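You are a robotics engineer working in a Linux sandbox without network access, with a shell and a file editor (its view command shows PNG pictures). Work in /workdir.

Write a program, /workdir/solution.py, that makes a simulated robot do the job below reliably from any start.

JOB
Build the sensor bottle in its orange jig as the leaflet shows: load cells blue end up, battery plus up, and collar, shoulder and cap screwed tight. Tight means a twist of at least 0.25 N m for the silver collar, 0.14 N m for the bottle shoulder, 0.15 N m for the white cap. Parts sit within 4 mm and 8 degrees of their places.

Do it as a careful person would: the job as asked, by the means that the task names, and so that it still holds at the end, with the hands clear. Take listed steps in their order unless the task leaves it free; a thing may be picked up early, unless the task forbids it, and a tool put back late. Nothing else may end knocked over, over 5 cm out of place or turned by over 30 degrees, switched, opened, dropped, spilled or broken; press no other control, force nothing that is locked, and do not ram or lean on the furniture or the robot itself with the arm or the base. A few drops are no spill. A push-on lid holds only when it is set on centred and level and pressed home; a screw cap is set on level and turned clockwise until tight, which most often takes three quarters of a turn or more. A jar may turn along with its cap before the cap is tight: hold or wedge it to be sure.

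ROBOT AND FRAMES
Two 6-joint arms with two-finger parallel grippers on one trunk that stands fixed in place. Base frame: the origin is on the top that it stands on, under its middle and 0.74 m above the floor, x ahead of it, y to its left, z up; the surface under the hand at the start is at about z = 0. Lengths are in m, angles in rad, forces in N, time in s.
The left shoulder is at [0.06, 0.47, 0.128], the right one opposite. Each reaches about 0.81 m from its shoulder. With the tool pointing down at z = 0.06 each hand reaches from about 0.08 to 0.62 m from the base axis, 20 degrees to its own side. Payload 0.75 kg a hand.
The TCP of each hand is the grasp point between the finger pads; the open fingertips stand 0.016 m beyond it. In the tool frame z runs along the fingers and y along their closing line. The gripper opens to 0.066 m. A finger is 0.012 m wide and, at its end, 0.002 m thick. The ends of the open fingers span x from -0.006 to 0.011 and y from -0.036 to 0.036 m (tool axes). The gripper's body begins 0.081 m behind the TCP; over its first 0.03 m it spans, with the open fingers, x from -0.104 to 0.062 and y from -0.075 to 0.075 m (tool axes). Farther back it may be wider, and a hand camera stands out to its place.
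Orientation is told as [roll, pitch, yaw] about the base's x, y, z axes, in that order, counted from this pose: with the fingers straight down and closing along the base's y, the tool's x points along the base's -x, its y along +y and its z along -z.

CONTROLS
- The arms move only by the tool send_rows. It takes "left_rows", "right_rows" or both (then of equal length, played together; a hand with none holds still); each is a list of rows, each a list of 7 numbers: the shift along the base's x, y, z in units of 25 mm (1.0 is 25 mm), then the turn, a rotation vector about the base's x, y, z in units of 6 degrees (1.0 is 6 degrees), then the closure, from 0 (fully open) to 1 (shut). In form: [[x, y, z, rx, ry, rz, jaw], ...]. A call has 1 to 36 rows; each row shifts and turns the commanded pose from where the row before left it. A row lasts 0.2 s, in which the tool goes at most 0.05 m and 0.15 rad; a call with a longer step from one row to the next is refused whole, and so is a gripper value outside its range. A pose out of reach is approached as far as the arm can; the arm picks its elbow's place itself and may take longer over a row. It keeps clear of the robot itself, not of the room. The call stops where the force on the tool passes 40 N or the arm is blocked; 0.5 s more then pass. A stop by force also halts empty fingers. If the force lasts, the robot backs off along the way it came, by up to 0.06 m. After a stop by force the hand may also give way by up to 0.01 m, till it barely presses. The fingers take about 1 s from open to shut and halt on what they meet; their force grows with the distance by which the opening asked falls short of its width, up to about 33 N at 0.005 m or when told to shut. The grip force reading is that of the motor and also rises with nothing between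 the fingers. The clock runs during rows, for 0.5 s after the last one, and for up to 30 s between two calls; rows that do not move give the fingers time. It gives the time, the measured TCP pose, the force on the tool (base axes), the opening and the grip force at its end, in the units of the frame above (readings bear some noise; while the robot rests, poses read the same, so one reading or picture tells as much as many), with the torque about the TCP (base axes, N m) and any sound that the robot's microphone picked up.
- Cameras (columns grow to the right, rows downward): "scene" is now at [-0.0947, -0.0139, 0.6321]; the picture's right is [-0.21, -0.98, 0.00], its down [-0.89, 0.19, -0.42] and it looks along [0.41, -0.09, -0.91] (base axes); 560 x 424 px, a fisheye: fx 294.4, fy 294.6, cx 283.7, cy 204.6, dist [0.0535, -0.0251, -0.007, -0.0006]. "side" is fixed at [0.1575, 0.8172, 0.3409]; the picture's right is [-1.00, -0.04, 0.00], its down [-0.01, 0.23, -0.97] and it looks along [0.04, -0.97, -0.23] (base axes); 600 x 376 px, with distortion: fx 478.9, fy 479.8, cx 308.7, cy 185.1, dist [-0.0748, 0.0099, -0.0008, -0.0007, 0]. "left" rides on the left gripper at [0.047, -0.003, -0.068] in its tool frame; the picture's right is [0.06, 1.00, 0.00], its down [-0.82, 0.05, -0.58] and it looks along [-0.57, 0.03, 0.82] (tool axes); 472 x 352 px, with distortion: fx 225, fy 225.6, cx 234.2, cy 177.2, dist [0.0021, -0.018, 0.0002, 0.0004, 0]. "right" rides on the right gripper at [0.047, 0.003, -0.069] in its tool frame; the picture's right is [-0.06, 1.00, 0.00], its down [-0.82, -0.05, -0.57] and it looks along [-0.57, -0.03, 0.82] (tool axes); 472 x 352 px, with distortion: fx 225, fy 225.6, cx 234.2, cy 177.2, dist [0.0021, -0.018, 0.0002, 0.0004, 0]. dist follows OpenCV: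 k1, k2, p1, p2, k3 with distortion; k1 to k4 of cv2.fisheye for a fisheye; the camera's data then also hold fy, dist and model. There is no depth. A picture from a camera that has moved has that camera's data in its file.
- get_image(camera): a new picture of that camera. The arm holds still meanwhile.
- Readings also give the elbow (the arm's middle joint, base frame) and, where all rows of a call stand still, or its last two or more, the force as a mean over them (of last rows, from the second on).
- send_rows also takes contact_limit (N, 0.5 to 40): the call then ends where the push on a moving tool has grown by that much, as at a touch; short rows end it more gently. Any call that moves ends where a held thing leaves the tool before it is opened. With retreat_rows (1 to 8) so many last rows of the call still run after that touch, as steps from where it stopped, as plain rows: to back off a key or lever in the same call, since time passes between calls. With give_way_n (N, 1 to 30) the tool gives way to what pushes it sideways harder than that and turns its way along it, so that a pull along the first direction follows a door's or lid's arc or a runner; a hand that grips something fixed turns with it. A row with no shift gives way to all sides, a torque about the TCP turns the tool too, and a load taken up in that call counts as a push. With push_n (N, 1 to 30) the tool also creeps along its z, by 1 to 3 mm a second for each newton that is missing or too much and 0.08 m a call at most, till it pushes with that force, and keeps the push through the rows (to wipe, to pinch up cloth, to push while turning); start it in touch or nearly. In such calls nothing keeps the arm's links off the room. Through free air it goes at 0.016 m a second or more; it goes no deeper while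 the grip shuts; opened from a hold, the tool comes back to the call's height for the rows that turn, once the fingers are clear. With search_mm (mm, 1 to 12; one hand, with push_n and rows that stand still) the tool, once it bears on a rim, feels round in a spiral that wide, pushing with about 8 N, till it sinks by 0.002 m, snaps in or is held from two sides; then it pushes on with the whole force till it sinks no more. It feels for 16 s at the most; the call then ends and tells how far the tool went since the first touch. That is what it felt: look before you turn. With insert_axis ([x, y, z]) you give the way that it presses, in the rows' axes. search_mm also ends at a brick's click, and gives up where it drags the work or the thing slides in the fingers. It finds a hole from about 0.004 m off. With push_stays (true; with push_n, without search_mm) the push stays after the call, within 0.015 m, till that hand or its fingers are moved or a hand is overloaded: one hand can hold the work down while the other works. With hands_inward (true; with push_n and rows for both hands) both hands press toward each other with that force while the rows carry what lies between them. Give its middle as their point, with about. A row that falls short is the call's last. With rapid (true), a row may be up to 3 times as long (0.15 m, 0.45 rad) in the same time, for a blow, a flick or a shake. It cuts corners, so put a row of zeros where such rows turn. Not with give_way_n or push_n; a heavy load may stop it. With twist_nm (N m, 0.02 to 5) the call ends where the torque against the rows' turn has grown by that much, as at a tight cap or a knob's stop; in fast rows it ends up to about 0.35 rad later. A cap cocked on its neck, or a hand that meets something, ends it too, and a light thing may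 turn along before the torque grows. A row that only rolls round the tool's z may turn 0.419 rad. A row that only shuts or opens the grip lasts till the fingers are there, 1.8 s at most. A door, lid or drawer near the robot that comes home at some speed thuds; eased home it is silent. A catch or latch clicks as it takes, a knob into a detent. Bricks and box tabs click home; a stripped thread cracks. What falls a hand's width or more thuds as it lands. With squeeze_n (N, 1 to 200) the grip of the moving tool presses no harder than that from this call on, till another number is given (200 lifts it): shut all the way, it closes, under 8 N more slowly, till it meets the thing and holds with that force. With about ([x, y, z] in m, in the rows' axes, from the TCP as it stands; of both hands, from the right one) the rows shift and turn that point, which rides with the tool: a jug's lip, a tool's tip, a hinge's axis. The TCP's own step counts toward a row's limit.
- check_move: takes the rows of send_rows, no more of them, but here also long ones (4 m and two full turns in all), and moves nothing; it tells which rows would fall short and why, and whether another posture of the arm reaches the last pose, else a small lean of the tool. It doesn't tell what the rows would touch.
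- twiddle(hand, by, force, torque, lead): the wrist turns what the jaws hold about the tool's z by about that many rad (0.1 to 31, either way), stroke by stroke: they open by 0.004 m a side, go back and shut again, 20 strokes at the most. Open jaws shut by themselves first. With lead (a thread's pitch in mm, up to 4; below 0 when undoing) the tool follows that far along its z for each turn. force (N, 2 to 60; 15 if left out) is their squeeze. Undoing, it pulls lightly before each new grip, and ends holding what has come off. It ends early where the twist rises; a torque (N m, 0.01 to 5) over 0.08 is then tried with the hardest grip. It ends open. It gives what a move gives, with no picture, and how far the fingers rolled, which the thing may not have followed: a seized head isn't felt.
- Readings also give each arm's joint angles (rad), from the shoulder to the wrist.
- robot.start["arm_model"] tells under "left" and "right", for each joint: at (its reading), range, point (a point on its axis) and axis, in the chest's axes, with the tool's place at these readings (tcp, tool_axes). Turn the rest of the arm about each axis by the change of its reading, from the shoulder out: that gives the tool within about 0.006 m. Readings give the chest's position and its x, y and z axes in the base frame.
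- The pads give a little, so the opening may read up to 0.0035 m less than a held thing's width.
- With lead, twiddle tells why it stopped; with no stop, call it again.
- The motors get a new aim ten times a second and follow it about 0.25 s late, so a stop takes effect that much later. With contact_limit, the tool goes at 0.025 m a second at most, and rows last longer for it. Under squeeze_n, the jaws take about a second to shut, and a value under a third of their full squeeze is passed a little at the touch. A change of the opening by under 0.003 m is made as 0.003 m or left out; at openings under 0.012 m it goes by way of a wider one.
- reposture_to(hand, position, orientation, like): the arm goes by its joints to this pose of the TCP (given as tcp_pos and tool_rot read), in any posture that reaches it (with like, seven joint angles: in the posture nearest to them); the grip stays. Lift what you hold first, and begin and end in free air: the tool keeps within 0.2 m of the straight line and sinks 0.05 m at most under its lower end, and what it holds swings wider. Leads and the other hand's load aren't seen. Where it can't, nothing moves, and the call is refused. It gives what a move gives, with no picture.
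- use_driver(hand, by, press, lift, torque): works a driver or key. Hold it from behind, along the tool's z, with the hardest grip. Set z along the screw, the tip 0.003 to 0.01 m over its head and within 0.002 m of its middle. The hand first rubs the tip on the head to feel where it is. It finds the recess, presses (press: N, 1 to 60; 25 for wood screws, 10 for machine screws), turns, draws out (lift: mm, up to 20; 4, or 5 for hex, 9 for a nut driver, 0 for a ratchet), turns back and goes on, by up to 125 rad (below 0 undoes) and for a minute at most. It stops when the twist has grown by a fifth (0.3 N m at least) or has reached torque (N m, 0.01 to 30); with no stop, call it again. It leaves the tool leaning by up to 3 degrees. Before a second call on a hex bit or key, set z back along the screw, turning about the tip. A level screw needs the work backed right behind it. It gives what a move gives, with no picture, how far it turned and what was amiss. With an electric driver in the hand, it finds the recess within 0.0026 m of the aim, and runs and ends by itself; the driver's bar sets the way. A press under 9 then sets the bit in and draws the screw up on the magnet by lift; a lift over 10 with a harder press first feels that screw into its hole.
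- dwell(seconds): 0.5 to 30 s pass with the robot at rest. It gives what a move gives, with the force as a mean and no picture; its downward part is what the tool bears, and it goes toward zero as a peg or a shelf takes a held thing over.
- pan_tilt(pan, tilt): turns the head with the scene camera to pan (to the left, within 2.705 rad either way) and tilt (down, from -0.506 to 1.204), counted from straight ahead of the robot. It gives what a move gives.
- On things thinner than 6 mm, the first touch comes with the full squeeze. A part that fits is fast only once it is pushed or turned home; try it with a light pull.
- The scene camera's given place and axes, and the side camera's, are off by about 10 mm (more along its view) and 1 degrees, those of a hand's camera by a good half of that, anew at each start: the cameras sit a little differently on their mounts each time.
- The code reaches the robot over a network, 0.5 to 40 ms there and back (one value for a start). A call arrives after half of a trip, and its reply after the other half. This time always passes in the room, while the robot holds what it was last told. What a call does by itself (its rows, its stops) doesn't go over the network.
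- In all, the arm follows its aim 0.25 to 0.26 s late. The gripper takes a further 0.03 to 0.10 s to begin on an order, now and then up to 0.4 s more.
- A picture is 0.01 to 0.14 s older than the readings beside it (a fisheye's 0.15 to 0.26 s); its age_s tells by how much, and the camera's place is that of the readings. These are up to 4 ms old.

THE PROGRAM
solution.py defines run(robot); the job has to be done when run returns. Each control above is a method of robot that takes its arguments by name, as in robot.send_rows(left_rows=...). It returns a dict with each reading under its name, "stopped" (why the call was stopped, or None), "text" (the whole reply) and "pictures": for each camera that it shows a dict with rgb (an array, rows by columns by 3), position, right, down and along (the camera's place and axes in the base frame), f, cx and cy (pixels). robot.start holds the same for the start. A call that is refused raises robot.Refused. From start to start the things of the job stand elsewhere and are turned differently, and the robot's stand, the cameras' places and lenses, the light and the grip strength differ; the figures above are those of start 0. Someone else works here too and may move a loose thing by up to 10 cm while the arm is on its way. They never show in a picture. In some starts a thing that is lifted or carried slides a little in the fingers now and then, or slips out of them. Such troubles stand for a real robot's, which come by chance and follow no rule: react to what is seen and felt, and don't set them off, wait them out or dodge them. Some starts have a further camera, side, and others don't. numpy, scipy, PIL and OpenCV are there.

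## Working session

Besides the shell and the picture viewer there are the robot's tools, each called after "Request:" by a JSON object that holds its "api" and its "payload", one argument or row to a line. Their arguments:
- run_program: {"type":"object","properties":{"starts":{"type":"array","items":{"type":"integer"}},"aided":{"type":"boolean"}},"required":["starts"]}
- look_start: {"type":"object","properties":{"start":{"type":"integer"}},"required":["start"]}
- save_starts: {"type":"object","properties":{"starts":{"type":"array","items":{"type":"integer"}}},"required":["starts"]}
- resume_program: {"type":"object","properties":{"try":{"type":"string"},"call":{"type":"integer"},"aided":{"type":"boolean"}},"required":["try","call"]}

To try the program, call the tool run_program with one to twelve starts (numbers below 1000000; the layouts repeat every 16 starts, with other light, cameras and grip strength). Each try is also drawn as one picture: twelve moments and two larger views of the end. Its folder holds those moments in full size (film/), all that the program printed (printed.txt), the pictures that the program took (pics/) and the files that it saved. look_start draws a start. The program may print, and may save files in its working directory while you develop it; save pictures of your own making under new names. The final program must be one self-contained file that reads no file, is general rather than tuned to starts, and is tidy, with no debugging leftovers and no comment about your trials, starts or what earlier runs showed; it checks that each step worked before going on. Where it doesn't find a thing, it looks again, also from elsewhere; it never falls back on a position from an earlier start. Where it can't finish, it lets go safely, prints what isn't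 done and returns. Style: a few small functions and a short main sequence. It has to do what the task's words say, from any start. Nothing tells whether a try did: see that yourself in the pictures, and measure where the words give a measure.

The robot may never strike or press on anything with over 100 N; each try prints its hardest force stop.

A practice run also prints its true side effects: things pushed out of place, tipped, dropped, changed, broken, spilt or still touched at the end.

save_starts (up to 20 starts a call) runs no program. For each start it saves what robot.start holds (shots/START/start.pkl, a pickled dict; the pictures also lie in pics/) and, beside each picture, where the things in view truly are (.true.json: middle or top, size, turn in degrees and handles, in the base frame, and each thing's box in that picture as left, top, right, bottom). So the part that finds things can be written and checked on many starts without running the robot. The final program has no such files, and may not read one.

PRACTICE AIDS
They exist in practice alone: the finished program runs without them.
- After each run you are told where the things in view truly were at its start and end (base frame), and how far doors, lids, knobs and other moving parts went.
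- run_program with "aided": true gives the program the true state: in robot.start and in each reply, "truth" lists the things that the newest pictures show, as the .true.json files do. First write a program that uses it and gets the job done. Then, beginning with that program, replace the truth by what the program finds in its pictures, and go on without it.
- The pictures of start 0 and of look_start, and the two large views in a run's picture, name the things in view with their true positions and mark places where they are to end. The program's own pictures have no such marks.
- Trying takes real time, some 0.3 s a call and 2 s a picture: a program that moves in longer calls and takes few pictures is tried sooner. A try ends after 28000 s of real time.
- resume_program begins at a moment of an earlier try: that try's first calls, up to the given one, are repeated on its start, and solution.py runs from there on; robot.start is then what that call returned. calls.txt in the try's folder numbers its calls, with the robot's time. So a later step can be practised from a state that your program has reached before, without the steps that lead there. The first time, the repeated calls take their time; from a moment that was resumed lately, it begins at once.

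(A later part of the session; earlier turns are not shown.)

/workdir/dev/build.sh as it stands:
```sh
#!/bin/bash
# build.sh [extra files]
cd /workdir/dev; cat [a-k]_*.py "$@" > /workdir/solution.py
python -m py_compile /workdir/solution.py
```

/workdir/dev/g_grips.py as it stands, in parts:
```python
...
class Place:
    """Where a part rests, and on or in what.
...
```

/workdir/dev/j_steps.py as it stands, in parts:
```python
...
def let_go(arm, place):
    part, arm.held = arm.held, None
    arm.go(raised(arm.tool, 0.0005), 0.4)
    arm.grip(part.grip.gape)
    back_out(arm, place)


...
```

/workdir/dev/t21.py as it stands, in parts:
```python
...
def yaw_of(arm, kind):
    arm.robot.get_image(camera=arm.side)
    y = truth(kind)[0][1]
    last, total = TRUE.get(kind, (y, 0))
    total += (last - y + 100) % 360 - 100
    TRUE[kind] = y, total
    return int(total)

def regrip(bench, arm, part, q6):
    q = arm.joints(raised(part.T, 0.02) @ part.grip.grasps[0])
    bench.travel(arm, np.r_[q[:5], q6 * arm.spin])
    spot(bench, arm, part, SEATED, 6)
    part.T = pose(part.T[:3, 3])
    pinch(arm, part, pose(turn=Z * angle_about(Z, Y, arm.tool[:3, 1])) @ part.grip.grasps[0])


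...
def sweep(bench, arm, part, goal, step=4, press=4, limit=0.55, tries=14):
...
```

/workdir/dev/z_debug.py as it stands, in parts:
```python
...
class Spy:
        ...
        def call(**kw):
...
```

Request:
{"api": "run_program", "payload": {
  "starts": [36,83,85,75],
  "aided": true
}}

```text
start 36: the program ran to its end; ended at 2017 s after 1783 calls; force stops 0; side effects: none; picture: runs/081_start36/film.png
truly, at the start (base frame, m): load cell middle [0.275, 0.227, 0.038], turned 0.0 degrees; black grip pad middle [0.331, 0.227, 0.051], turned 180.0 degrees; load cell middle [0.275, 0.172, 0.038], turned 0.0 degrees; black grip pad middle [0.331, 0.172, 0.051], turned 180.0 degrees; load cell middle [0.275, 0.117, 0.038], turned 0.0 degrees; black grip pad middle [0.331, 0.117, 0.051], turned 180.0 degrees; load cell middle [0.275, 0.062, 0.038], turned 0.0 degrees; black grip pad middle [0.331, 0.062, 0.051], turned 180.0 degrees; brass weight middle [0.37, -0.175, 0.062], turned -90.0 degrees; purple sensor board middle [0.109, -0.338, 0.007], turned 53.0 degrees; yellow battery middle [0.117, -0.083, 0.011], turned -64.0 degrees; teal light ring middle [0.426, -0.006, 0.005], turned 146.0 degrees; silver collar middle [0.191, -0.06, 0.015], turned 159.0 degrees; bottle shoulder middle [0.255, -0.333, 0.025], turned -92.0 degrees; white cap middle [0.162, -0.141, 0.009], turned -161.0 degrees; bottle frame middle [0.305, -0.07, 0.066], turned -90.0 degrees
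truly, at the end (base frame, m): load cell middle [0.305, -0.054, 0.058], turned -91.0 degrees; black grip pad middle [0.305, -0.044, 0.072], turned 88.0 degrees; load cell middle [0.288, -0.07, 0.058], turned -1.0 degrees; black grip pad middle [0.33, -0.071, 0.072], turned -2.0 degrees; load cell middle [0.305, -0.086, 0.058], turned 89.0 degrees; black grip pad middle [0.279, -0.069, 0.072], turned 179.0 degrees; load cell middle [0.321, -0.071, 0.058], turned 179.0 degrees; black grip pad middle [0.304, -0.096, 0.072], turned -92.0 degrees; brass weight middle [0.305, -0.07, 0.082], turned -59.0 degrees; purple sensor board middle [0.305, -0.071, 0.147], turned 147.0 degrees; yellow battery middle [0.305, -0.07, 0.153], turned -109.0 degrees; teal light ring middle [0.305, -0.07, 0.185], turned 142.0 degrees; silver collar middle [0.305, -0.07, 0.131], turned -27.0 degrees; bottle shoulder middle [0.305, -0.07, 0.162], turned -68.0 degrees; white cap middle [0.305, -0.07, 0.198], turned 160.0 degrees; oscilloscope scale knob middle [0.559, -0.595, 0.115], turned to 0.0 degrees (shut 0.0, open 270.0)
truly, parts that move: oscilloscope scale knob turns from 0 (shut) to 270 (open) degrees: 0 at the start, 0 to 0 on the way, 0 at the end

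start 83: the program ran to its end; ended at 1907 s after 1692 calls; force stops 0; side effects: none; picture: runs/081_start83/film.png
truly, at the start (base frame, m): load cell middle [0.275, 0.178, 0.038], turned 0.0 degrees; black grip pad middle [0.331, 0.177, 0.051], turned 180.0 degrees; load cell middle [0.275, 0.123, 0.038], turned 0.0 degrees; black grip pad middle [0.331, 0.122, 0.051], turned 180.0 degrees; load cell middle [0.275, 0.068, 0.038], turned 0.0 degrees; black grip pad middle [0.331, 0.067, 0.051], turned 180.0 degrees; load cell middle [0.275, 0.013, 0.038], turned 0.0 degrees; black grip pad middle [0.331, 0.012, 0.051], turned 180.0 degrees; brass weight middle [0.37, -0.225, 0.062], turned -90.0 degrees; purple sensor board middle [0.154, -0.132, 0.007], turned -48.0 degrees; yellow battery middle [0.431, -0.204, 0.011], turned -153.0 degrees; teal light ring middle [0.254, -0.551, 0.005], turned -116.0 degrees; silver collar middle [0.425, -0.053, 0.015], turned -146.0 degrees; bottle shoulder middle [0.263, -0.436, 0.025], turned -138.0 degrees; white cap middle [0.272, -0.231, 0.009], turned 132.0 degrees; bottle frame middle [0.305, -0.12, 0.066], turned -90.0 degrees
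truly, at the end (base frame, m): load cell middle [0.305, -0.104, 0.058], turned -91.0 degrees; black grip pad middle [0.279, -0.119, 0.072], turned 178.0 degrees; load cell middle [0.289, -0.12, 0.058], turned -1.0 degrees; black grip pad middle [0.306, -0.094, 0.072], turned 89.0 degrees; load cell middle [0.305, -0.137, 0.058], turned 89.0 degrees; black grip pad middle [0.331, -0.12, 0.072], turned -2.0 degrees; load cell middle [0.322, -0.12, 0.058], turned -1.0 degrees; black grip pad middle [0.304, -0.145, 0.072], turned -91.0 degrees; brass weight middle [0.305, -0.12, 0.082], turned -52.0 degrees; purple sensor board middle [0.306, -0.12, 0.147], turned -48.0 degrees; yellow battery middle [0.306, -0.12, 0.153], turned -159.0 degrees; teal light ring middle [0.306, -0.12, 0.185], turned -41.0 degrees; silver collar middle [0.305, -0.12, 0.131], turned 107.0 degrees; bottle shoulder middle [0.305, -0.12, 0.162], turned -49.0 degrees; white cap middle [0.305, -0.12, 0.198], turned 153.0 degrees; oscilloscope scale knob middle [0.559, -0.645, 0.115], turned to 0.0 degrees (shut 0.0, open 270.0)
truly, parts that move: oscilloscope scale knob turns from 0 (shut) to 270 (open) degrees: 0 at the start, 0 to 0 on the way, 0 at the end; oscilloscope level knob turns from 0 (shut) to 270 (open) degrees: 0 at the start, 0 to 0 on the way, 0 at the end

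start 85: the program ran to its end; ended at 1972 s after 1752 calls; force stops 0; side effects: none; picture: runs/081_start85/film.png
truly, at the start (base frame, m): load cell middle [0.225, 0.227, 0.038], turned 0.0 degrees; black grip pad middle [0.281, 0.227, 0.051], turned 180.0 degrees; load cell middle [0.225, 0.172, 0.038], turned 0.0 degrees; black grip pad middle [0.281, 0.172, 0.051], turned 180.0 degrees; load cell middle [0.225, 0.117, 0.038], turned 0.0 degrees; black grip pad middle [0.281, 0.117, 0.051], turned 180.0 degrees; load cell middle [0.225, 0.062, 0.038], turned 0.0 degrees; black grip pad middle [0.281, 0.062, 0.051], turned 180.0 degrees; brass weight middle [0.32, -0.175, 0.062], turned -90.0 degrees; purple sensor board middle [0.137, -0.079, 0.007], turned -81.0 degrees; yellow battery middle [0.273, -0.333, 0.011], turned -31.0 degrees; teal light ring middle [0.181, -0.358, 0.005], turned -13.0 degrees; silver collar middle [0.381, 0.089, 0.015], turned -173.0 degrees; bottle shoulder middle [0.233, -0.234, 0.025], turned -112.0 degrees; white cap middle [0.148, -0.213, 0.009], turned 43.0 degrees; bottle frame middle [0.255, -0.07, 0.066], turned -90.0 degrees
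truly, at the end (base frame, m): load cell middle [0.238, -0.07, 0.058], turned 179.0 degrees; black grip pad middle [0.281, -0.071, 0.072], turned -2.0 degrees; load cell middle [0.255, -0.054, 0.058], turned -91.0 degrees; black grip pad middle [0.229, -0.07, 0.072], turned 178.0 degrees; load cell middle [0.255, -0.087, 0.058], turned -91.0 degrees; black grip pad middle [0.254, -0.096, 0.072], turned -91.0 degrees; load cell middle [0.271, -0.07, 0.058], turned -1.0 degrees; black grip pad middle [0.256, -0.045, 0.072], turned 89.0 degrees; brass weight middle [0.255, -0.07, 0.082], turned -62.0 degrees; purple sensor board middle [0.255, -0.069, 0.147], turned -153.0 degrees; yellow battery middle [0.256, -0.069, 0.153], turned -17.0 degrees; teal light ring middle [0.255, -0.07, 0.185], turned -134.0 degrees; silver collar middle [0.255, -0.07, 0.131], turned 47.0 degrees; bottle shoulder middle [0.255, -0.07, 0.162], turned -51.0 degrees; white cap middle [0.255, -0.07, 0.198], turned 19.0 degrees; oscilloscope scale knob middle [0.509, -0.595, 0.115], turned to 0.0 degrees (shut 0.0, open 270.0)
truly, parts that move: oscilloscope scale knob turns from 0 (shut) to 270 (open) degrees: 0 at the start, 0 to 0 on the way, 0 at the end

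start 75: the program ran to its end; ended at 2047 s after 1861 calls; force stops 0; side effects: none; picture: runs/081_start75/film.png
truly, at the start (base frame, m): load cell middle [0.225, 0.277, 0.038], turned 0.0 degrees; black grip pad middle [0.281, 0.277, 0.051], turned 180.0 degrees; load cell middle [0.225, 0.222, 0.038], turned 0.0 degrees; black grip pad middle [0.281, 0.222, 0.051], turned 180.0 degrees; load cell middle [0.225, 0.167, 0.038], turned 0.0 degrees; black grip pad middle [0.281, 0.167, 0.051], turned 180.0 degrees; load cell middle [0.225, 0.112, 0.038], turned 0.0 degrees; black grip pad middle [0.281, 0.112, 0.051], turned 180.0 degrees; brass weight middle [0.32, -0.125, 0.062], turned -90.0 degrees; purple sensor board middle [0.329, -0.352, 0.007], turned -30.0 degrees; yellow battery middle [0.419, -0.192, 0.011], turned -85.0 degrees; teal light ring middle [0.308, -0.27, 0.005], turned 10.0 degrees; silver collar middle [0.389, -0.056, 0.015], turned -80.0 degrees; bottle shoulder middle [0.154, -0.055, 0.025], turned 12.0 degrees; white cap middle [0.233, -0.416, 0.009], turned -82.0 degrees; bottle frame middle [0.255, -0.02, 0.066], turned -90.0 degrees
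truly, at the end (base frame, m): load cell middle [0.271, -0.021, 0.058], turned -1.0 degrees; black grip pad middle [0.281, -0.021, 0.072], turned -1.0 degrees; load cell middle [0.238, -0.02, 0.058], turned 179.0 degrees; black grip pad middle [0.256, 0.006, 0.072], turned 89.0 degrees; load cell middle [0.255, -0.004, 0.058], turned -91.0 degrees; black grip pad middle [0.229, -0.019, 0.072], turned 179.0 degrees; load cell middle [0.255, -0.037, 0.058], turned 89.0 degrees; black grip pad middle [0.254, -0.046, 0.072], turned -91.0 degrees; brass weight middle [0.254, -0.02, 0.082], turned -81.0 degrees; purple sensor board middle [0.256, -0.02, 0.147], turned 12.0 degrees; yellow battery middle [0.256, -0.02, 0.153], turned -136.0 degrees; teal light ring middle [0.255, -0.02, 0.185], turned 39.0 degrees; silver collar middle [0.255, -0.02, 0.131], turned -89.0 degrees; bottle shoulder middle [0.255, -0.02, 0.163], turned 48.0 degrees; white cap middle [0.255, -0.02, 0.198], turned -35.0 degrees; oscilloscope scale knob middle [0.509, -0.545, 0.115], turned to 0.0 degrees (shut 0.0, open 270.0)
truly, parts that move: oscilloscope scale knob turns from 0 (shut) to 270 (open) degrees: 0 at the start, 0 to 0 on the way, 0 at the end; oscilloscope power button slides from 0 (shut) to 2 (open) mm: -0 at the start, -0 to -0 on the way, -0 at the end; oscilloscope level knob turns from 0 (shut) to 270 (open) degrees: 0 at the start, 0 to 0 on the way, 0 at the end
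```

```bash
cd /workdir/runs; for r in 081*; do echo "== $r"; grep -h "stroke \|UNDO\|SETBACK\|SOUND" $r/log.txt | awk '$2=="stroke"{ if (($3=="collar" && $4>2.9) || ($3!="collar" && $4>1.9)) {s=""; for(i=(NF-13>5?NF-13:5);i<=NF;i++) s=s" "$i; print $3,$4,":",s}; next} {$1=""; print}' | cut -c1-130; done
```

```text
== 081_start36
 SETBACK out of the left arm's reach [([0.331, -0.069, 0.073], 0.0, 1)]
collar 3.070 :  12 13 11 9 11 12 17 23 24 28 32 28 44 59
collar 3.190 :  21 28 9 16 17 19 13 16 25 45 35 42 27 57
collar 3.360 :  17 22 17 23 22 22 17 23 54 43 34 27 51 83
collar 3.389 :  36 25 54 74
 UNDO collar 13/2 68/3
collar 3.410 :  20 25 72
collar 3.439 :  31 26 54 73
shoulder 1.990 :  11 9 8 11 8 9 16 17 22 20 27 30 35 35
shoulder 2.004 :  35 60
 UNDO shoulder 19/2 33/4 34/6 31/9 33/11 27/14
shoulder 2.026 :  28 33 35
shoulder 2.040 :  33 35
cap 2.081 :  10 11 14 10 11 8 10 12 10 10 16 31 36 41
cap 2.086 :  52
 UNDO cap 19/2 34/4 33/6 34/9 31/11 30/14
cap 2.108 :  30 34 38
cap 2.124 :  34 37
== 081_start75
collar 3.066 :  11 11 11 14 11 12 12 12 11 25 27 30 51 74
collar 3.087 :  28 28 80
 UNDO collar 18/2 75/3
collar 3.100 :  18 74
collar 3.113 :  24 61
 SETBACK the board is not seen in its place [([0.255, -0.021, 0.147], 14.0, 0)]
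 SETBACK the shoulder has been moved [([0.159, -0.063, 0.025], -20.0, 110)]
shoulder 2.006 :  5 11 14 9 13 11 18 16 23 27 31 31 35 34
shoulder 2.020 :  36 41
 UNDO shoulder 21/2 34/4 31/6 33/9 31/11 24/14
shoulder 2.059 :  33 30 36 32 50
shoulder 2.080 :  28 37 50
cap 2.078 :  11 9 8 13 11 10 15 13 10 15 14 22 35 40
cap 2.083 :  48
 UNDO cap 15/2 35/4 33/7 31/9 33/12 30/14
cap 2.122 :  24 28 36 31 47
cap 2.135 :  45 55
== 081_start83
collar 3.325 :  21 15 20 27 21 20 20 21 32 31 21 25 34 63
collar 3.328 :  69
 UNDO collar 14/2 80/3
collar 3.340 :  33 89
collar 3.344 :  72
shoulder 2.012 :  11 11 11 16 13 17 23 22 25 30 37 30 37 59
shoulder 2.024 :  46 56
 UNDO shoulder 28/2 33/4 33/7 35/9 33/12 30/14
shoulder 2.072 :  16 31 37 31 36 41
shoulder 2.076 :  47
cap 2.054 :  11 13 12 8 10 9 9 20 22 31 38 32 38 54
cap 2.075 :  28 43 56
 UNDO cap 24/2 35/4 33/7 37/10 34/12 34/14
cap 2.098 :  27 35 33
cap 2.112 :  34 35
== 081_start85
collar 3.067 :  11 13 13 14 12 11 13 23 31 19 24 44 53 61
collar 3.336 :  19 18 20 20 21 19 28 30 20 20 22 21 18 76
collar 3.341 :  64
 UNDO collar 14/2 25/4 24/6 19/9 21/12 25/14
collar 3.394 :  19 18 21 21 20 42 73
collar 3.399 :  62
shoulder 1.995 :  10 15 12 8 15 14 17 21 24 30 33 34 37 37
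shoulder 2.009 :  42 36
 UNDO shoulder 14/2 35/4 36/6 37/9 32/11 30/13
shoulder 2.047 :  25 33 35 32 55
shoulder 2.061 :  45 42
 SETBACK the fingers do not get round the ring [([0.181, -0.358, 0.005], -13.0, 0)]
cap 2.031 :  9 11 13 9 11 10 13 9 9 16 22 30 36 37
cap 2.036 :  48
 UNDO cap 16/2 33/4 36/5 32/8 35/10 32/13
cap 2.083 :  20 34 28 32 34 36
cap 2.088 :  48
```

```bash
cd /workdir/dev; cat > tS.py <<'E'
STATE="/workdir/runs/078_start107/state_755.pkl"; KIND="collar"; NEAR={'collar': (-20.0, 1034.0)}
def plan(bench, arm, part):
    for torque in (0.3, 0.4):
        regrip(bench, arm, part, 0)
        arm.call(arm.robot.twiddle, hand=arm.side, by=2.5, force=30, torque=torque, lead=2)
        print(torque, [l for l in arm.reply["text"].splitlines() if ":" not in l[:28] or "roll" in l or "twid" in l], yaw_of(arm, KIND))
        arm.lead = np.zeros(6); arm.held = part
        let_go(arm, Place(part.T, 0))
    sweep(bench, arm, part, 1042, 3, 0, 0.65, 4)
    regrip(bench, arm, part, -2)
    arm.call(arm.robot.send_rows, **{arm.side + "_rows": [[0, 0, 0, 0, 0, -1.5, 1]] * 14}, twist_nm=0.25)
    print("fast", arm.reply["stopped"], arm.twist, yaw_of(arm, KIND))
    arm.lead = np.zeros(6)
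    let_go(arm, Place(part.T, 0))
    sweep(bench, arm, part, 1042, 3, 0, 0.65, 3)
E
./build.sh z_debug.py t21.py tS.py
```

```text
(no output)
```

Request:
{"api": "resume_program", "payload": {
  "try": "078_start107",
  "call": 755,
  "aided": true
}}

```text
start 107: the program ran to its end; ended at 1041 s after 206 calls; force stops 0; side effects: none; picture: runs/082_start107/film.png
truly, at the start (base frame, m): load cell middle [0.225, 0.277, 0.038], turned 0.0 degrees; black grip pad middle [0.281, 0.277, 0.051], turned 180.0 degrees; load cell middle [0.225, 0.222, 0.038], turned 0.0 degrees; black grip pad middle [0.281, 0.222, 0.051], turned 180.0 degrees; load cell middle [0.225, 0.167, 0.038], turned 0.0 degrees; black grip pad middle [0.281, 0.167, 0.051], turned 180.0 degrees; load cell middle [0.225, 0.112, 0.038], turned 0.0 degrees; black grip pad middle [0.281, 0.112, 0.051], turned 180.0 degrees; brass weight middle [0.32, -0.125, 0.062], turned -90.0 degrees; purple sensor board middle [0.329, -0.352, 0.007], turned -30.0 degrees; yellow battery middle [0.419, -0.192, 0.011], turned -85.0 degrees; teal light ring middle [0.308, -0.27, 0.005], turned 10.0 degrees; silver collar middle [0.389, -0.056, 0.015], turned -80.0 degrees; bottle shoulder middle [0.154, -0.055, 0.025], turned 12.0 degrees; white cap middle [0.233, -0.416, 0.009], turned -82.0 degrees; bottle frame middle [0.255, -0.02, 0.066], turned -90.0 degrees
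truly, at the end (base frame, m): black grip pad middle [0.281, -0.02, 0.072], turned 2.0 degrees; black grip pad middle [0.254, 0.006, 0.072], turned 91.0 degrees; black grip pad middle [0.229, -0.021, 0.072], turned -178.0 degrees; black grip pad middle [0.255, -0.046, 0.072], turned -89.0 degrees; purple sensor board middle [0.329, -0.352, 0.007], turned -30.0 degrees; yellow battery middle [0.419, -0.192, 0.011], turned -85.0 degrees; teal light ring middle [0.308, -0.27, 0.005], turned 10.0 degrees; silver collar middle [0.255, -0.02, 0.132], turned -28.0 degrees; bottle shoulder middle [0.154, -0.055, 0.025], turned 12.0 degrees; white cap middle [0.233, -0.416, 0.009], turned -82.0 degrees; bottle frame middle [0.255, -0.02, 0.066], turned -89.0 degrees; bottle leaflet middle [0.552, -0.069, 0.133], turned -90.0 degrees; parts bin middle [0.56, 0.51, 0.063], turned -87.0 degrees
truly, parts that move: oscilloscope power button slides from 0 (shut) to 2 (open) mm: -0 at the start, -0 to -0 on the way, -0 at the end
0.3 ['fingers rolled: 1.117'] 1094
0.4 ['fingers rolled: 0.209'] 1097
to 1042 press 0 : 51/1097 43/1097 34/1097 14/1096 18/1096 13/1095 65/1095 64/1093 25/1090 26/1086 24/1083 13/1080 14/1077 15/1074 14/1071 13/1068 14/1065 10/1062 13/1059 15/1056 12/1053 15/1050 13/1047 14/1044 15/1041 | [(0.132, 0.117, 0.147)]
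fast stopped in row 8 (right hand): the torque grew by the amount asked; the commanded pose is now the measured one -0.29 1094
to 1042 press 0 : 55/1093 52/1093 44/1092 43/1090 39/1089 31/1089 17/1089 17/1089 44/1088 33/1085 25/1082 14/1078 13/1075 11/1072 11/1069 15/1066 10/1063 14/1060 10/1057 9/1054 9/1051 11/1048 11/1045 11/1042 | [(0.132, 0.117, 0.147)]
```

```bash
cd /workdir/dev; wc -l *.py | tail -40; cat j_steps.py
```

```text
   161 e_arm.py
     4 ed.py
   113 f_plan.py
    21 finalize.py
   167 g_grips.py
   109 h_find.py
   175 i_bench.py
   288 j_steps.py
    61 k_main.py
    15 mont.py
    27 off.py
     9 ovs.py
    35 plan_all.py
    11 plan_early.py
    15 slides.py
    15 stats.py
    41 t0.py
    30 t10.py
    10 t11.py
    17 t12.py
    35 t13.py
    46 t14.py
    59 t15.py
    77 t16.py
    65 t17.py
    68 t18.py
    36 t19.py
   107 t20.py
    90 t21.py
    22 t22.py
     6 t4.py
    11 t5.py
    10 t6.py
    10 t7.py
    16 t8.py
    15 t9.py
    15 tS.py
    76 tools.py
    85 z_debug.py
  2847 total


# ---------------------------------------------------------------- taking and putting

STANDING = spread([6, 6, 1], [0.5, 0.5, 0.5])
ROLLING = spread([6, 6, 1], [1, 1, 8])
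IN_SOCKET = spread([4, 4, 1], [5, 5, 6])
SEATED = spread([2, 2, 0.7], [0.4, 0.4, 1])
PECKS = [0.45 * MM * np.sqrt(i) * np.array([np.cos(2.4 * i), np.sin(2.4 * i), 0]) for i in range(12)]


def in_fingers(arm, scale=1.0):
    """How a held part may lie otherwise than thought: it slides and swivels between the pads."""
    A = lever_arm(arm.tool[:3, :3] @ (arm.held.in_hand[:3, 3] - [0, 0, 0.01]))
    return A @ spread([1.5, 0.8, 1.5], [1.5, 3, 2], arm.tool[:3, :3]) @ A.T * scale ** 2


def spot(bench, arm, part, doubt, reach, needed=0.45):
    """Finds the part near where it is thought to be.  If it does not fit there, tries round about."""
    view, thought, best = arm.look(), part.T, None
    rng = np.random.default_rng(0)
    for step in [np.zeros(6), *rng.multivariate_normal(np.zeros(6), doubt * (reach / 12) ** 2, reach)]:
        part.T = moved(thought, step)
        body = bench.see(arm, view, {part: doubt}, reach)[part]
        best = max(best or body, body, key=lambda body: body.match * body.count)
        if best.match > 0.8:
            break
    part.T = view.T @ best.T
    body = bench.see(arm, view, {part: doubt}, 4)[part]
    note("spot", view, [body, arm.fingers], part.kind, gap(thought, view.T @ body.T))
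    part.T = view.T @ body.T if body.match > needed else thought
    return body.match > needed


def pinch(arm, part, grasp):
    """Comes down on the part and shuts the fingers on it."""
    if arm.lower(part.T @ grasp, within=0.8) > 3 * MM:
        raise Setback(f"the fingers do not get round the {part.kind}")
    note("lowered", None, None, gap(arm.tool, part.T @ grasp))
    part.in_hand = inv(arm.tool) @ part.T
    arm.grip(0)
    arm.held = part
    note("gripped", None, None, arm.width)
    feel_hold(arm)


def holds(arm):
    return arm.held is not None and -3.5 < arm.width - arm.held.grip.width < 2.5


def feel_hold(arm):
    if not holds(arm):
        raise Setback(f"the fingers do not hold the {arm.held.kind}")


def back_out(arm, place):
    """Lifts the hand from a place and takes it out by the gate."""
    start = arm.tool
    for T in (place.hover, place.gate) if place.holder else (place.gate,):
        arm.go(pose(T[:3, 3] - place.T[:3, 3]) @ start, 4)


def lookout(bench, arm, tool):
    """A posture a little behind this pose of the tool, as far as there is room."""
    space = Space(bench, arm)
    for back in (0.04, 0.02):
        q = arm.calibration.joints(tool @ pose(-Z * back))
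        if strain(q) is not None and space.room(q, arm.width) > 8 * MM:
            return q
    return arm.joints(tool)


def take(bench, arm, part, grasp):
    place = part.place
    doubt = IN_SOCKET if place.holder else STANDING if part.T[2, 2] > 0.5 else ROLLING
    bench.park(bench.other(arm))
    arm.grip(part.grip.gape)
    bench.travel(arm, lookout(bench, arm, place.gate @ grasp))
    if not spot(bench, arm, part, doubt, 20):
        raise Setback(f"the {part.kind} is not where it was")
    arm.go(raised(part.T, 0.018) @ grasp, 2)
    if not spot(bench, arm, part, doubt, 6) and not place.holder:
        raise Setback(f"the {part.kind} has been moved")
    pinch(arm, part, grasp)
    part.place = None
    back_out(arm, place)
    feel_hold(arm)


def line_up(bench, arm, place, scale=0.5):
    """Looks at the held part and its holder together.  Returns the pose that the part is to take."""
    part, holder, view = arm.held, place.holder, arm.look()
    feel_hold(arm)
    doubts = {holder: SEATED} if holder else {}
    bodies = bench.see(arm, view, {**doubts, part: in_fingers(arm, scale)}, 4 + round(4 * scale))
    note("line_up", view, [*bodies.values(), arm.fingers], *[x for t, b in bodies.items() if b.cov is not None for x in (t.kind, gap(view.T @ b.prior, view.T @ b.T))])
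    in_doubt = bodies[part].count > 12 and bodies[part].match < 0.45
    slid = in_doubt and spot(bench, arm, part, in_fingers(arm, 2), 20, 0.6)
    part.in_hand = inv(arm.tool) @ (part.T if slid else view.T @ bodies[part].T)
    return view.T @ bodies[holder].T @ inv(holder.T) @ place.T if holder else place.T


def put(bench, arm, place):
    """Sets the held part into its place.  Where it meets the rim, it is tried again a little aside."""
    part, low_enough = arm.held, place.drop + (3 if place.holder else 7.5) * MM
    bench.travel(arm, arm.joints(place.gate @ inv(part.in_hand)))
    line_up(bench, arm, place, 1)
    for offset in [*PECKS, None]:
        arm.go(raised(place.hover, 0.003) @ inv(part.in_hand), 2)
        if offset is None:
            raise Setback(f"the {part.kind} does not go into its place")
        seat = line_up(bench, arm, place)
        goal, foot = seat @ pose(offset) @ inv(part.in_hand), part.in_hand[:3, 3]
        arm.lower(raised(goal, place.depth + MM), foot)
        note("mouth", None, None, gap(seat, arm.tool @ part.in_hand))
        floor = place.drop or -4 * MM
        height = floor + arm.lower(raised(goal, floor), foot, 1.5)
        note("PECK", None, None, part.kind, "height %.1f" % (height / MM), gap(seat, arm.tool @ part.in_hand), arm.reply[arm.side + "_force"])
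        if height < low_enough:
            seen = gap(line_up(bench, arm, place), arm.tool @ part.in_hand)
            note("BOTTOM", None, None, seen)
            if seen[2] < low_enough + MM:
                return


def let_go(arm, place):
    part, arm.held = arm.held, None
    arm.go(raised(arm.tool, 0.0005), 0.4)
    arm.grip(part.grip.gape)
    back_out(arm, place)


def near(A, B):
    miss = gap(A, B)
    return abs(miss[2]) < 4 * MM and norm(miss[:2]) < 10 * MM and norm(miss[3:5]) < 10 * DEG


def check_seat(bench, arm, part, T):
    """Looks whether the part has this pose."""
    part.T = T
    seated = spot(bench, arm, part, IN_SOCKET, 6, 0.35) and near(T, part.T)
    note("PLACED", None, None, part.kind, gap(T, part.T), truth(part.kind, T[:3, 3] + Z * 0.03), truth("frame"))
    part.T = T
    if not seated:
        raise Setback(f"the {part.kind} is not seen in its place")


def deliver(bench, arm, place, grasp):
    """Puts the held part into this place, which the hand is to meet with this grasp."""
    part = arm.held
    part.in_hand, part.grasp = part.in_hand @ part.grasp @ inv(grasp), grasp
    part.last_places = [place, part.last_places[-1]]
    put(bench, arm, place)
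    let_go(arm, place)
    part.T = place.T
    if place.holder:
        check_seat(bench, arm, part, place.T)
    part.place = place


def carry(bench, part, leg):
    part.grip, part.grasp, part.last_places = leg.grip, leg.take, [part.place]
    take(bench, leg.arm, part, leg.take)
    deliver(bench, leg.arm, leg.place, leg.put)


# ---------------------------------------------------------------- screwing

def turn_stroke(arm, place):
    """Leans lightly on the held part and turns it clockwise, till the wrist is at its end or the part
    resists with well over the needed twist.  Returns whether it has resisted.

    The median of all its twist readings is the friction of wrist and thread.
    """
    part, extra = arm.held, [0, 0]
    arm.send([arm.lead + arm.joints(raised(arm.tool, -4 * MM))])
    while arm.spin * (arm.q[5] + arm.lead[5]) < 2.75:
        before = arm.q[5]
        gently = len(extra) < 4 or extra[-1] > 0.05 or part.turns > place.turns - 0.1
        arm.roll(3 * DEG if gently else 10 * DEG)
        feel_hold(arm)
        part.turns += arm.spin * (arm.q[5] - before) / (2 * np.pi)
        part.twists.append(arm.twist)
        extra.append(arm.twist - np.median([0.12] * 5 + part.twists))
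        if min(extra[-2:]) > place.twist + 0.07 or extra[-1] > place.twist + 0.2:
            return True
    return False


def grip_afresh(bench, arm, part):
    """Winds the wrist back, and takes a centred grip on the part where it sits."""
    q = arm.joints(raised(part.T, 0.02) @ part.grip.grasps[0])
    bench.travel(arm, np.r_[q[:5], -2.7 * arm.spin])
    spot(bench, arm, part, SEATED, 6)
    part.T = pose(part.T[:3, 3])
    pinch(arm, part, pose(turn=Z * angle_about(Z, Y, arm.tool[:3, 1])) @ part.grip.grasps[0])


def tighten(bench, part):
    """Screws the part down stroke by stroke.  It is tight when it resists twice in a row at the same spot."""
    place, part.grip, resists, tight = part.place, GRIPS[part.kind][0], False, False
    eases = {space.arm: best_grasp(space, place, part.grip) for space in Planner(bench, part).spaces}
    arm = min(eases, key=lambda arm: eases[arm][0] + 0.3 * bench.parked(arm))
    bench.park(bench.other(arm))
    arm.grip(part.grip.gape)
    while not tight:
        if part.turns > place.turns + 4:
            raise Setback(f"the {part.kind} does not get tight")
        grip_afresh(bench, arm, part)
        n = len(part.twists)  # dev
        before, resisted = part.turns, resists
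        resists = turn_stroke(arm, place)
        tight = resisted and resists and part.turns - before < 0.07
        note("stroke", None, None, part.kind, "%.3f" % part.turns, " ".join("%d" % (t * 100) for t in part.twists[n:]))
        let_go(arm, Place(part.T, 0))
        part.T = raised(place.T, -place.sink * min(part.turns / place.turns, 1))
    note("TIGHT", None, None, part.kind, "turns", part.turns, truth(part.kind), truth("frame"))
    if part.turns < 0.7 * place.turns:
        raise Setback(f"the {part.kind} jams on its thread")


# ---------------------------------------------------------------- setbacks

def set_aside(bench, arm, places):
    """Puts the held part into the one of these places that is easiest to reach."""
    eases = {place: best_grasp(Space(bench, arm), place, arm.held.grip) for place in places}
    place = min(eases, key=lambda place: eases[place][0])
    if eases[place][1] is None:
        raise Setback(f"there is no place to put the {arm.held.kind} down")
    deliver(bench, arm, place, eases[place][1])


def free_hand(bench, arm, places):
    """Lifts the hand, puts down what it carries, and parks it."""
    part = arm.held
    if part and (part.place or not holds(arm)):
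        arm.held = None
        arm.grip(max(part.grip.gape, arm.width + 5))
    if not bench.parked(arm):
        with suppress(Setback):
            arm.go(raised(arm.tool, 0.025), 4)
        if arm.held:
            set_aside(bench, arm, places(bench, part))
        bench.park(arm)


def look_in(bench, part, place):
    """Looks from several sides whether the part is in or on this place."""
    part.T = place.T
    for arm in bench.arms:
        for q in viewpoints(bench, arm, place.hover[:3, 3], 2):
            bench.travel(arm, q)
            if spot(bench, arm, part, IN_SOCKET, 10, 0.6):
                part.place = place if near(place.T, part.T) else Place(part.T, place.depth, place.holder)
                part.T = part.place.T
                return True
        bench.park(arm)
    return False


def recover(bench, part):
    """Frees the hands after a setback, and finds out where the part is now."""
    for arm in bench.arms:
        part.mishaps += [(arm, part.grip)] * (not bench.parked(arm))
        free_hand(bench, arm, stopovers)
    if part.turns or any(look_in(bench, part, place) for place in part.last_places if place.holder):
        return
    if part.kind not in LOOKS:
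        raise Setback(f"the {part.kind} is lost")
    find(bench, part.kind, part)


def install(bench, part, target):
    """Brings the part to its place and fastens it, by as many legs and tries as it takes."""
    setback = None
    for _ in range(8):
        try:
            if setback:
                recover(bench, part)
                setback = None
            if part.place is not target:
                carry(bench, part, Planner(bench, part).first_leg(target))
            if part.place is target:
                return tighten(bench, part) if target.twist else None
        except Setback as error:
            note("SETBACK", None, None, error, truth(part.kind, part.T[:3, 3]))
            setback = error
    raise setback or Setback(f"the {part.kind} does not get to its place")
```

```bash
cd /workdir/dev; cat k_main.py; cat finalize.py; cat build.sh
```

```text
# ---------------------------------------------------------------- the job

def frame_slots(frame):
    """The places for the weight, the load cells and the pads."""
    floor = raised(frame.T, 0.0265)
    slots = {"weight": [Place(floor, 0.0995, frame, drop=0.006)]}
    for kind, radius in (("cell", CELL_RADIUS), ("pad", PAD_RADIUS)):
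        slots[kind] = [Place(floor @ turn @ pose(X * radius * MM), 0.0155, frame, (floor @ turn)[:3, 0] * 0.03, 0.005)
                       for turn in QUARTERS]
    return slots


STACK = [
    ("collar", 0.1225, 0.016, "frame", dict(thread=(0.25, 3, 0.005))),
    ("board", 0.1416, 0.005, "collar", {}),
    ("battery", 0.1434, 0.011, "board", {}),
    ("shoulder", 0.1295, 0.0375, "collar", dict(thread=(0.14, 2, 0.006), way_out=Z * 0.004)),
    ("ring", 0.1817, 0.021, "shoulder", {}),
    ("cap", 0.1967, 0.006, "shoulder", dict(thread=(0.15, 2, 0.006))),
]


def build(bench, to_do):
    """Does the leaflet's steps in their order, and strikes each off the list."""
    frame = bench.one("frame")
    kept = bench.slots  # dev
    bench.slots = frame_slots(frame)
    bench.slots = kept or bench.slots  # dev
    for kind in bench.slots:
        while bench.free(bench.slots[kind]):
            install(bench, *next_pair(bench, kind))
            checkpoint(bench, kind)  # dev
        to_do.remove(kind)
    for kind, height, depth, holder, extras in STACK:
        if bench.all(kind) and bench.one(kind).place.holder: to_do.remove(kind); continue  # dev
        part = find(bench, kind, *bench.all(kind))
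        install(bench, part, Place(raised(frame.T, height), depth, bench.one(holder), **extras))
        to_do.remove(kind)
        checkpoint(bench, kind)  # dev


def run(robot):
    robot = Spy(robot)  # dev
    bench, to_do = Bench(robot), ["weight", "cell", "pad", *(step[0] for step in STACK)]
    try:
        for arm in bench.arms:
            arm.reposture(np.r_[arm.q[0], PARKED[1:]])
            arm.follow([PARKED])
        survey(bench)
        for arm in bench.arms:
            calibrate(bench, arm)
        checkpoint(bench, "calibrated")  # dev
        build(bench, to_do)
    except Setback as setback:
        log("GAVE UP", setback)  # dev
        print(f"Stopped, as {setback}.  Not done: {', '.join(to_do)}.")
    for arm, places in product(bench.arms, (stopovers, table_places)):
        with suppress(Setback):
            free_hand(bench, arm, places)
import glob, re, ast, collections, sys
text = "".join(open(f).read() for f in sorted(glob.glob("/workdir/dev/[a-k]_*.py")))
lines = [l for l in text.splitlines() if not l.rstrip().endswith("# dev") and not re.match(r"\s*note\(", l)]
text = "\n".join(lines) + "\n"
open(sys.argv[1] if len(sys.argv) > 1 else "/workdir/solution.py", "w").write(text)
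tree = ast.parse(text)
stores, loads = collections.Counter(), collections.Counter()
for n in ast.walk(tree):
    if isinstance(n, ast.Name): (loads if isinstance(n.ctx, ast.Load) else stores)[n.id] += 1
    if isinstance(n, ast.Attribute): (loads if isinstance(n.ctx, ast.Load) else stores)[n.attr] += 1
    if isinstance(n, (ast.FunctionDef, ast.ClassDef)): stores[n.name] += 1
    if isinstance(n, ast.alias): stores[n.asname or n.name] += 1
print("never read:", [k for k in stores if not loads[k]])
for f in ast.walk(tree):
    if isinstance(f, ast.FunctionDef):
        st = {n.id for n in ast.walk(f) if isinstance(n, ast.Name) and isinstance(n.ctx, ast.Store)} | {a.arg for a in f.args.args}
        ld = {n.id for n in ast.walk(f) if isinstance(n, ast.Name) and isinstance(n.ctx, ast.Load)}
        if st - ld - {"_", "self"}: print("unused in", f.name, st - ld - {"_"})
print(len(lines), "lines; long:", [(i + 1, len(l)) for i, l in enumerate(lines) if len(l) > 120])
print("longest:", sorted(((f.end_lineno - f.lineno + 1, f.name) for f in ast.walk(tree) if isinstance(f, ast.FunctionDef)), reverse=True)[:8])
print([w for w in ("truth", "log(", "checkpoint", "Spy", "DBG", "open(", "pickle", "describe") if w in text])
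#!/bin/bash
# build.sh [extra files]
cd /workdir/dev; cat [a-k]_*.py "$@" > /workdir/solution.py
python -m py_compile /workdir/solution.py
```

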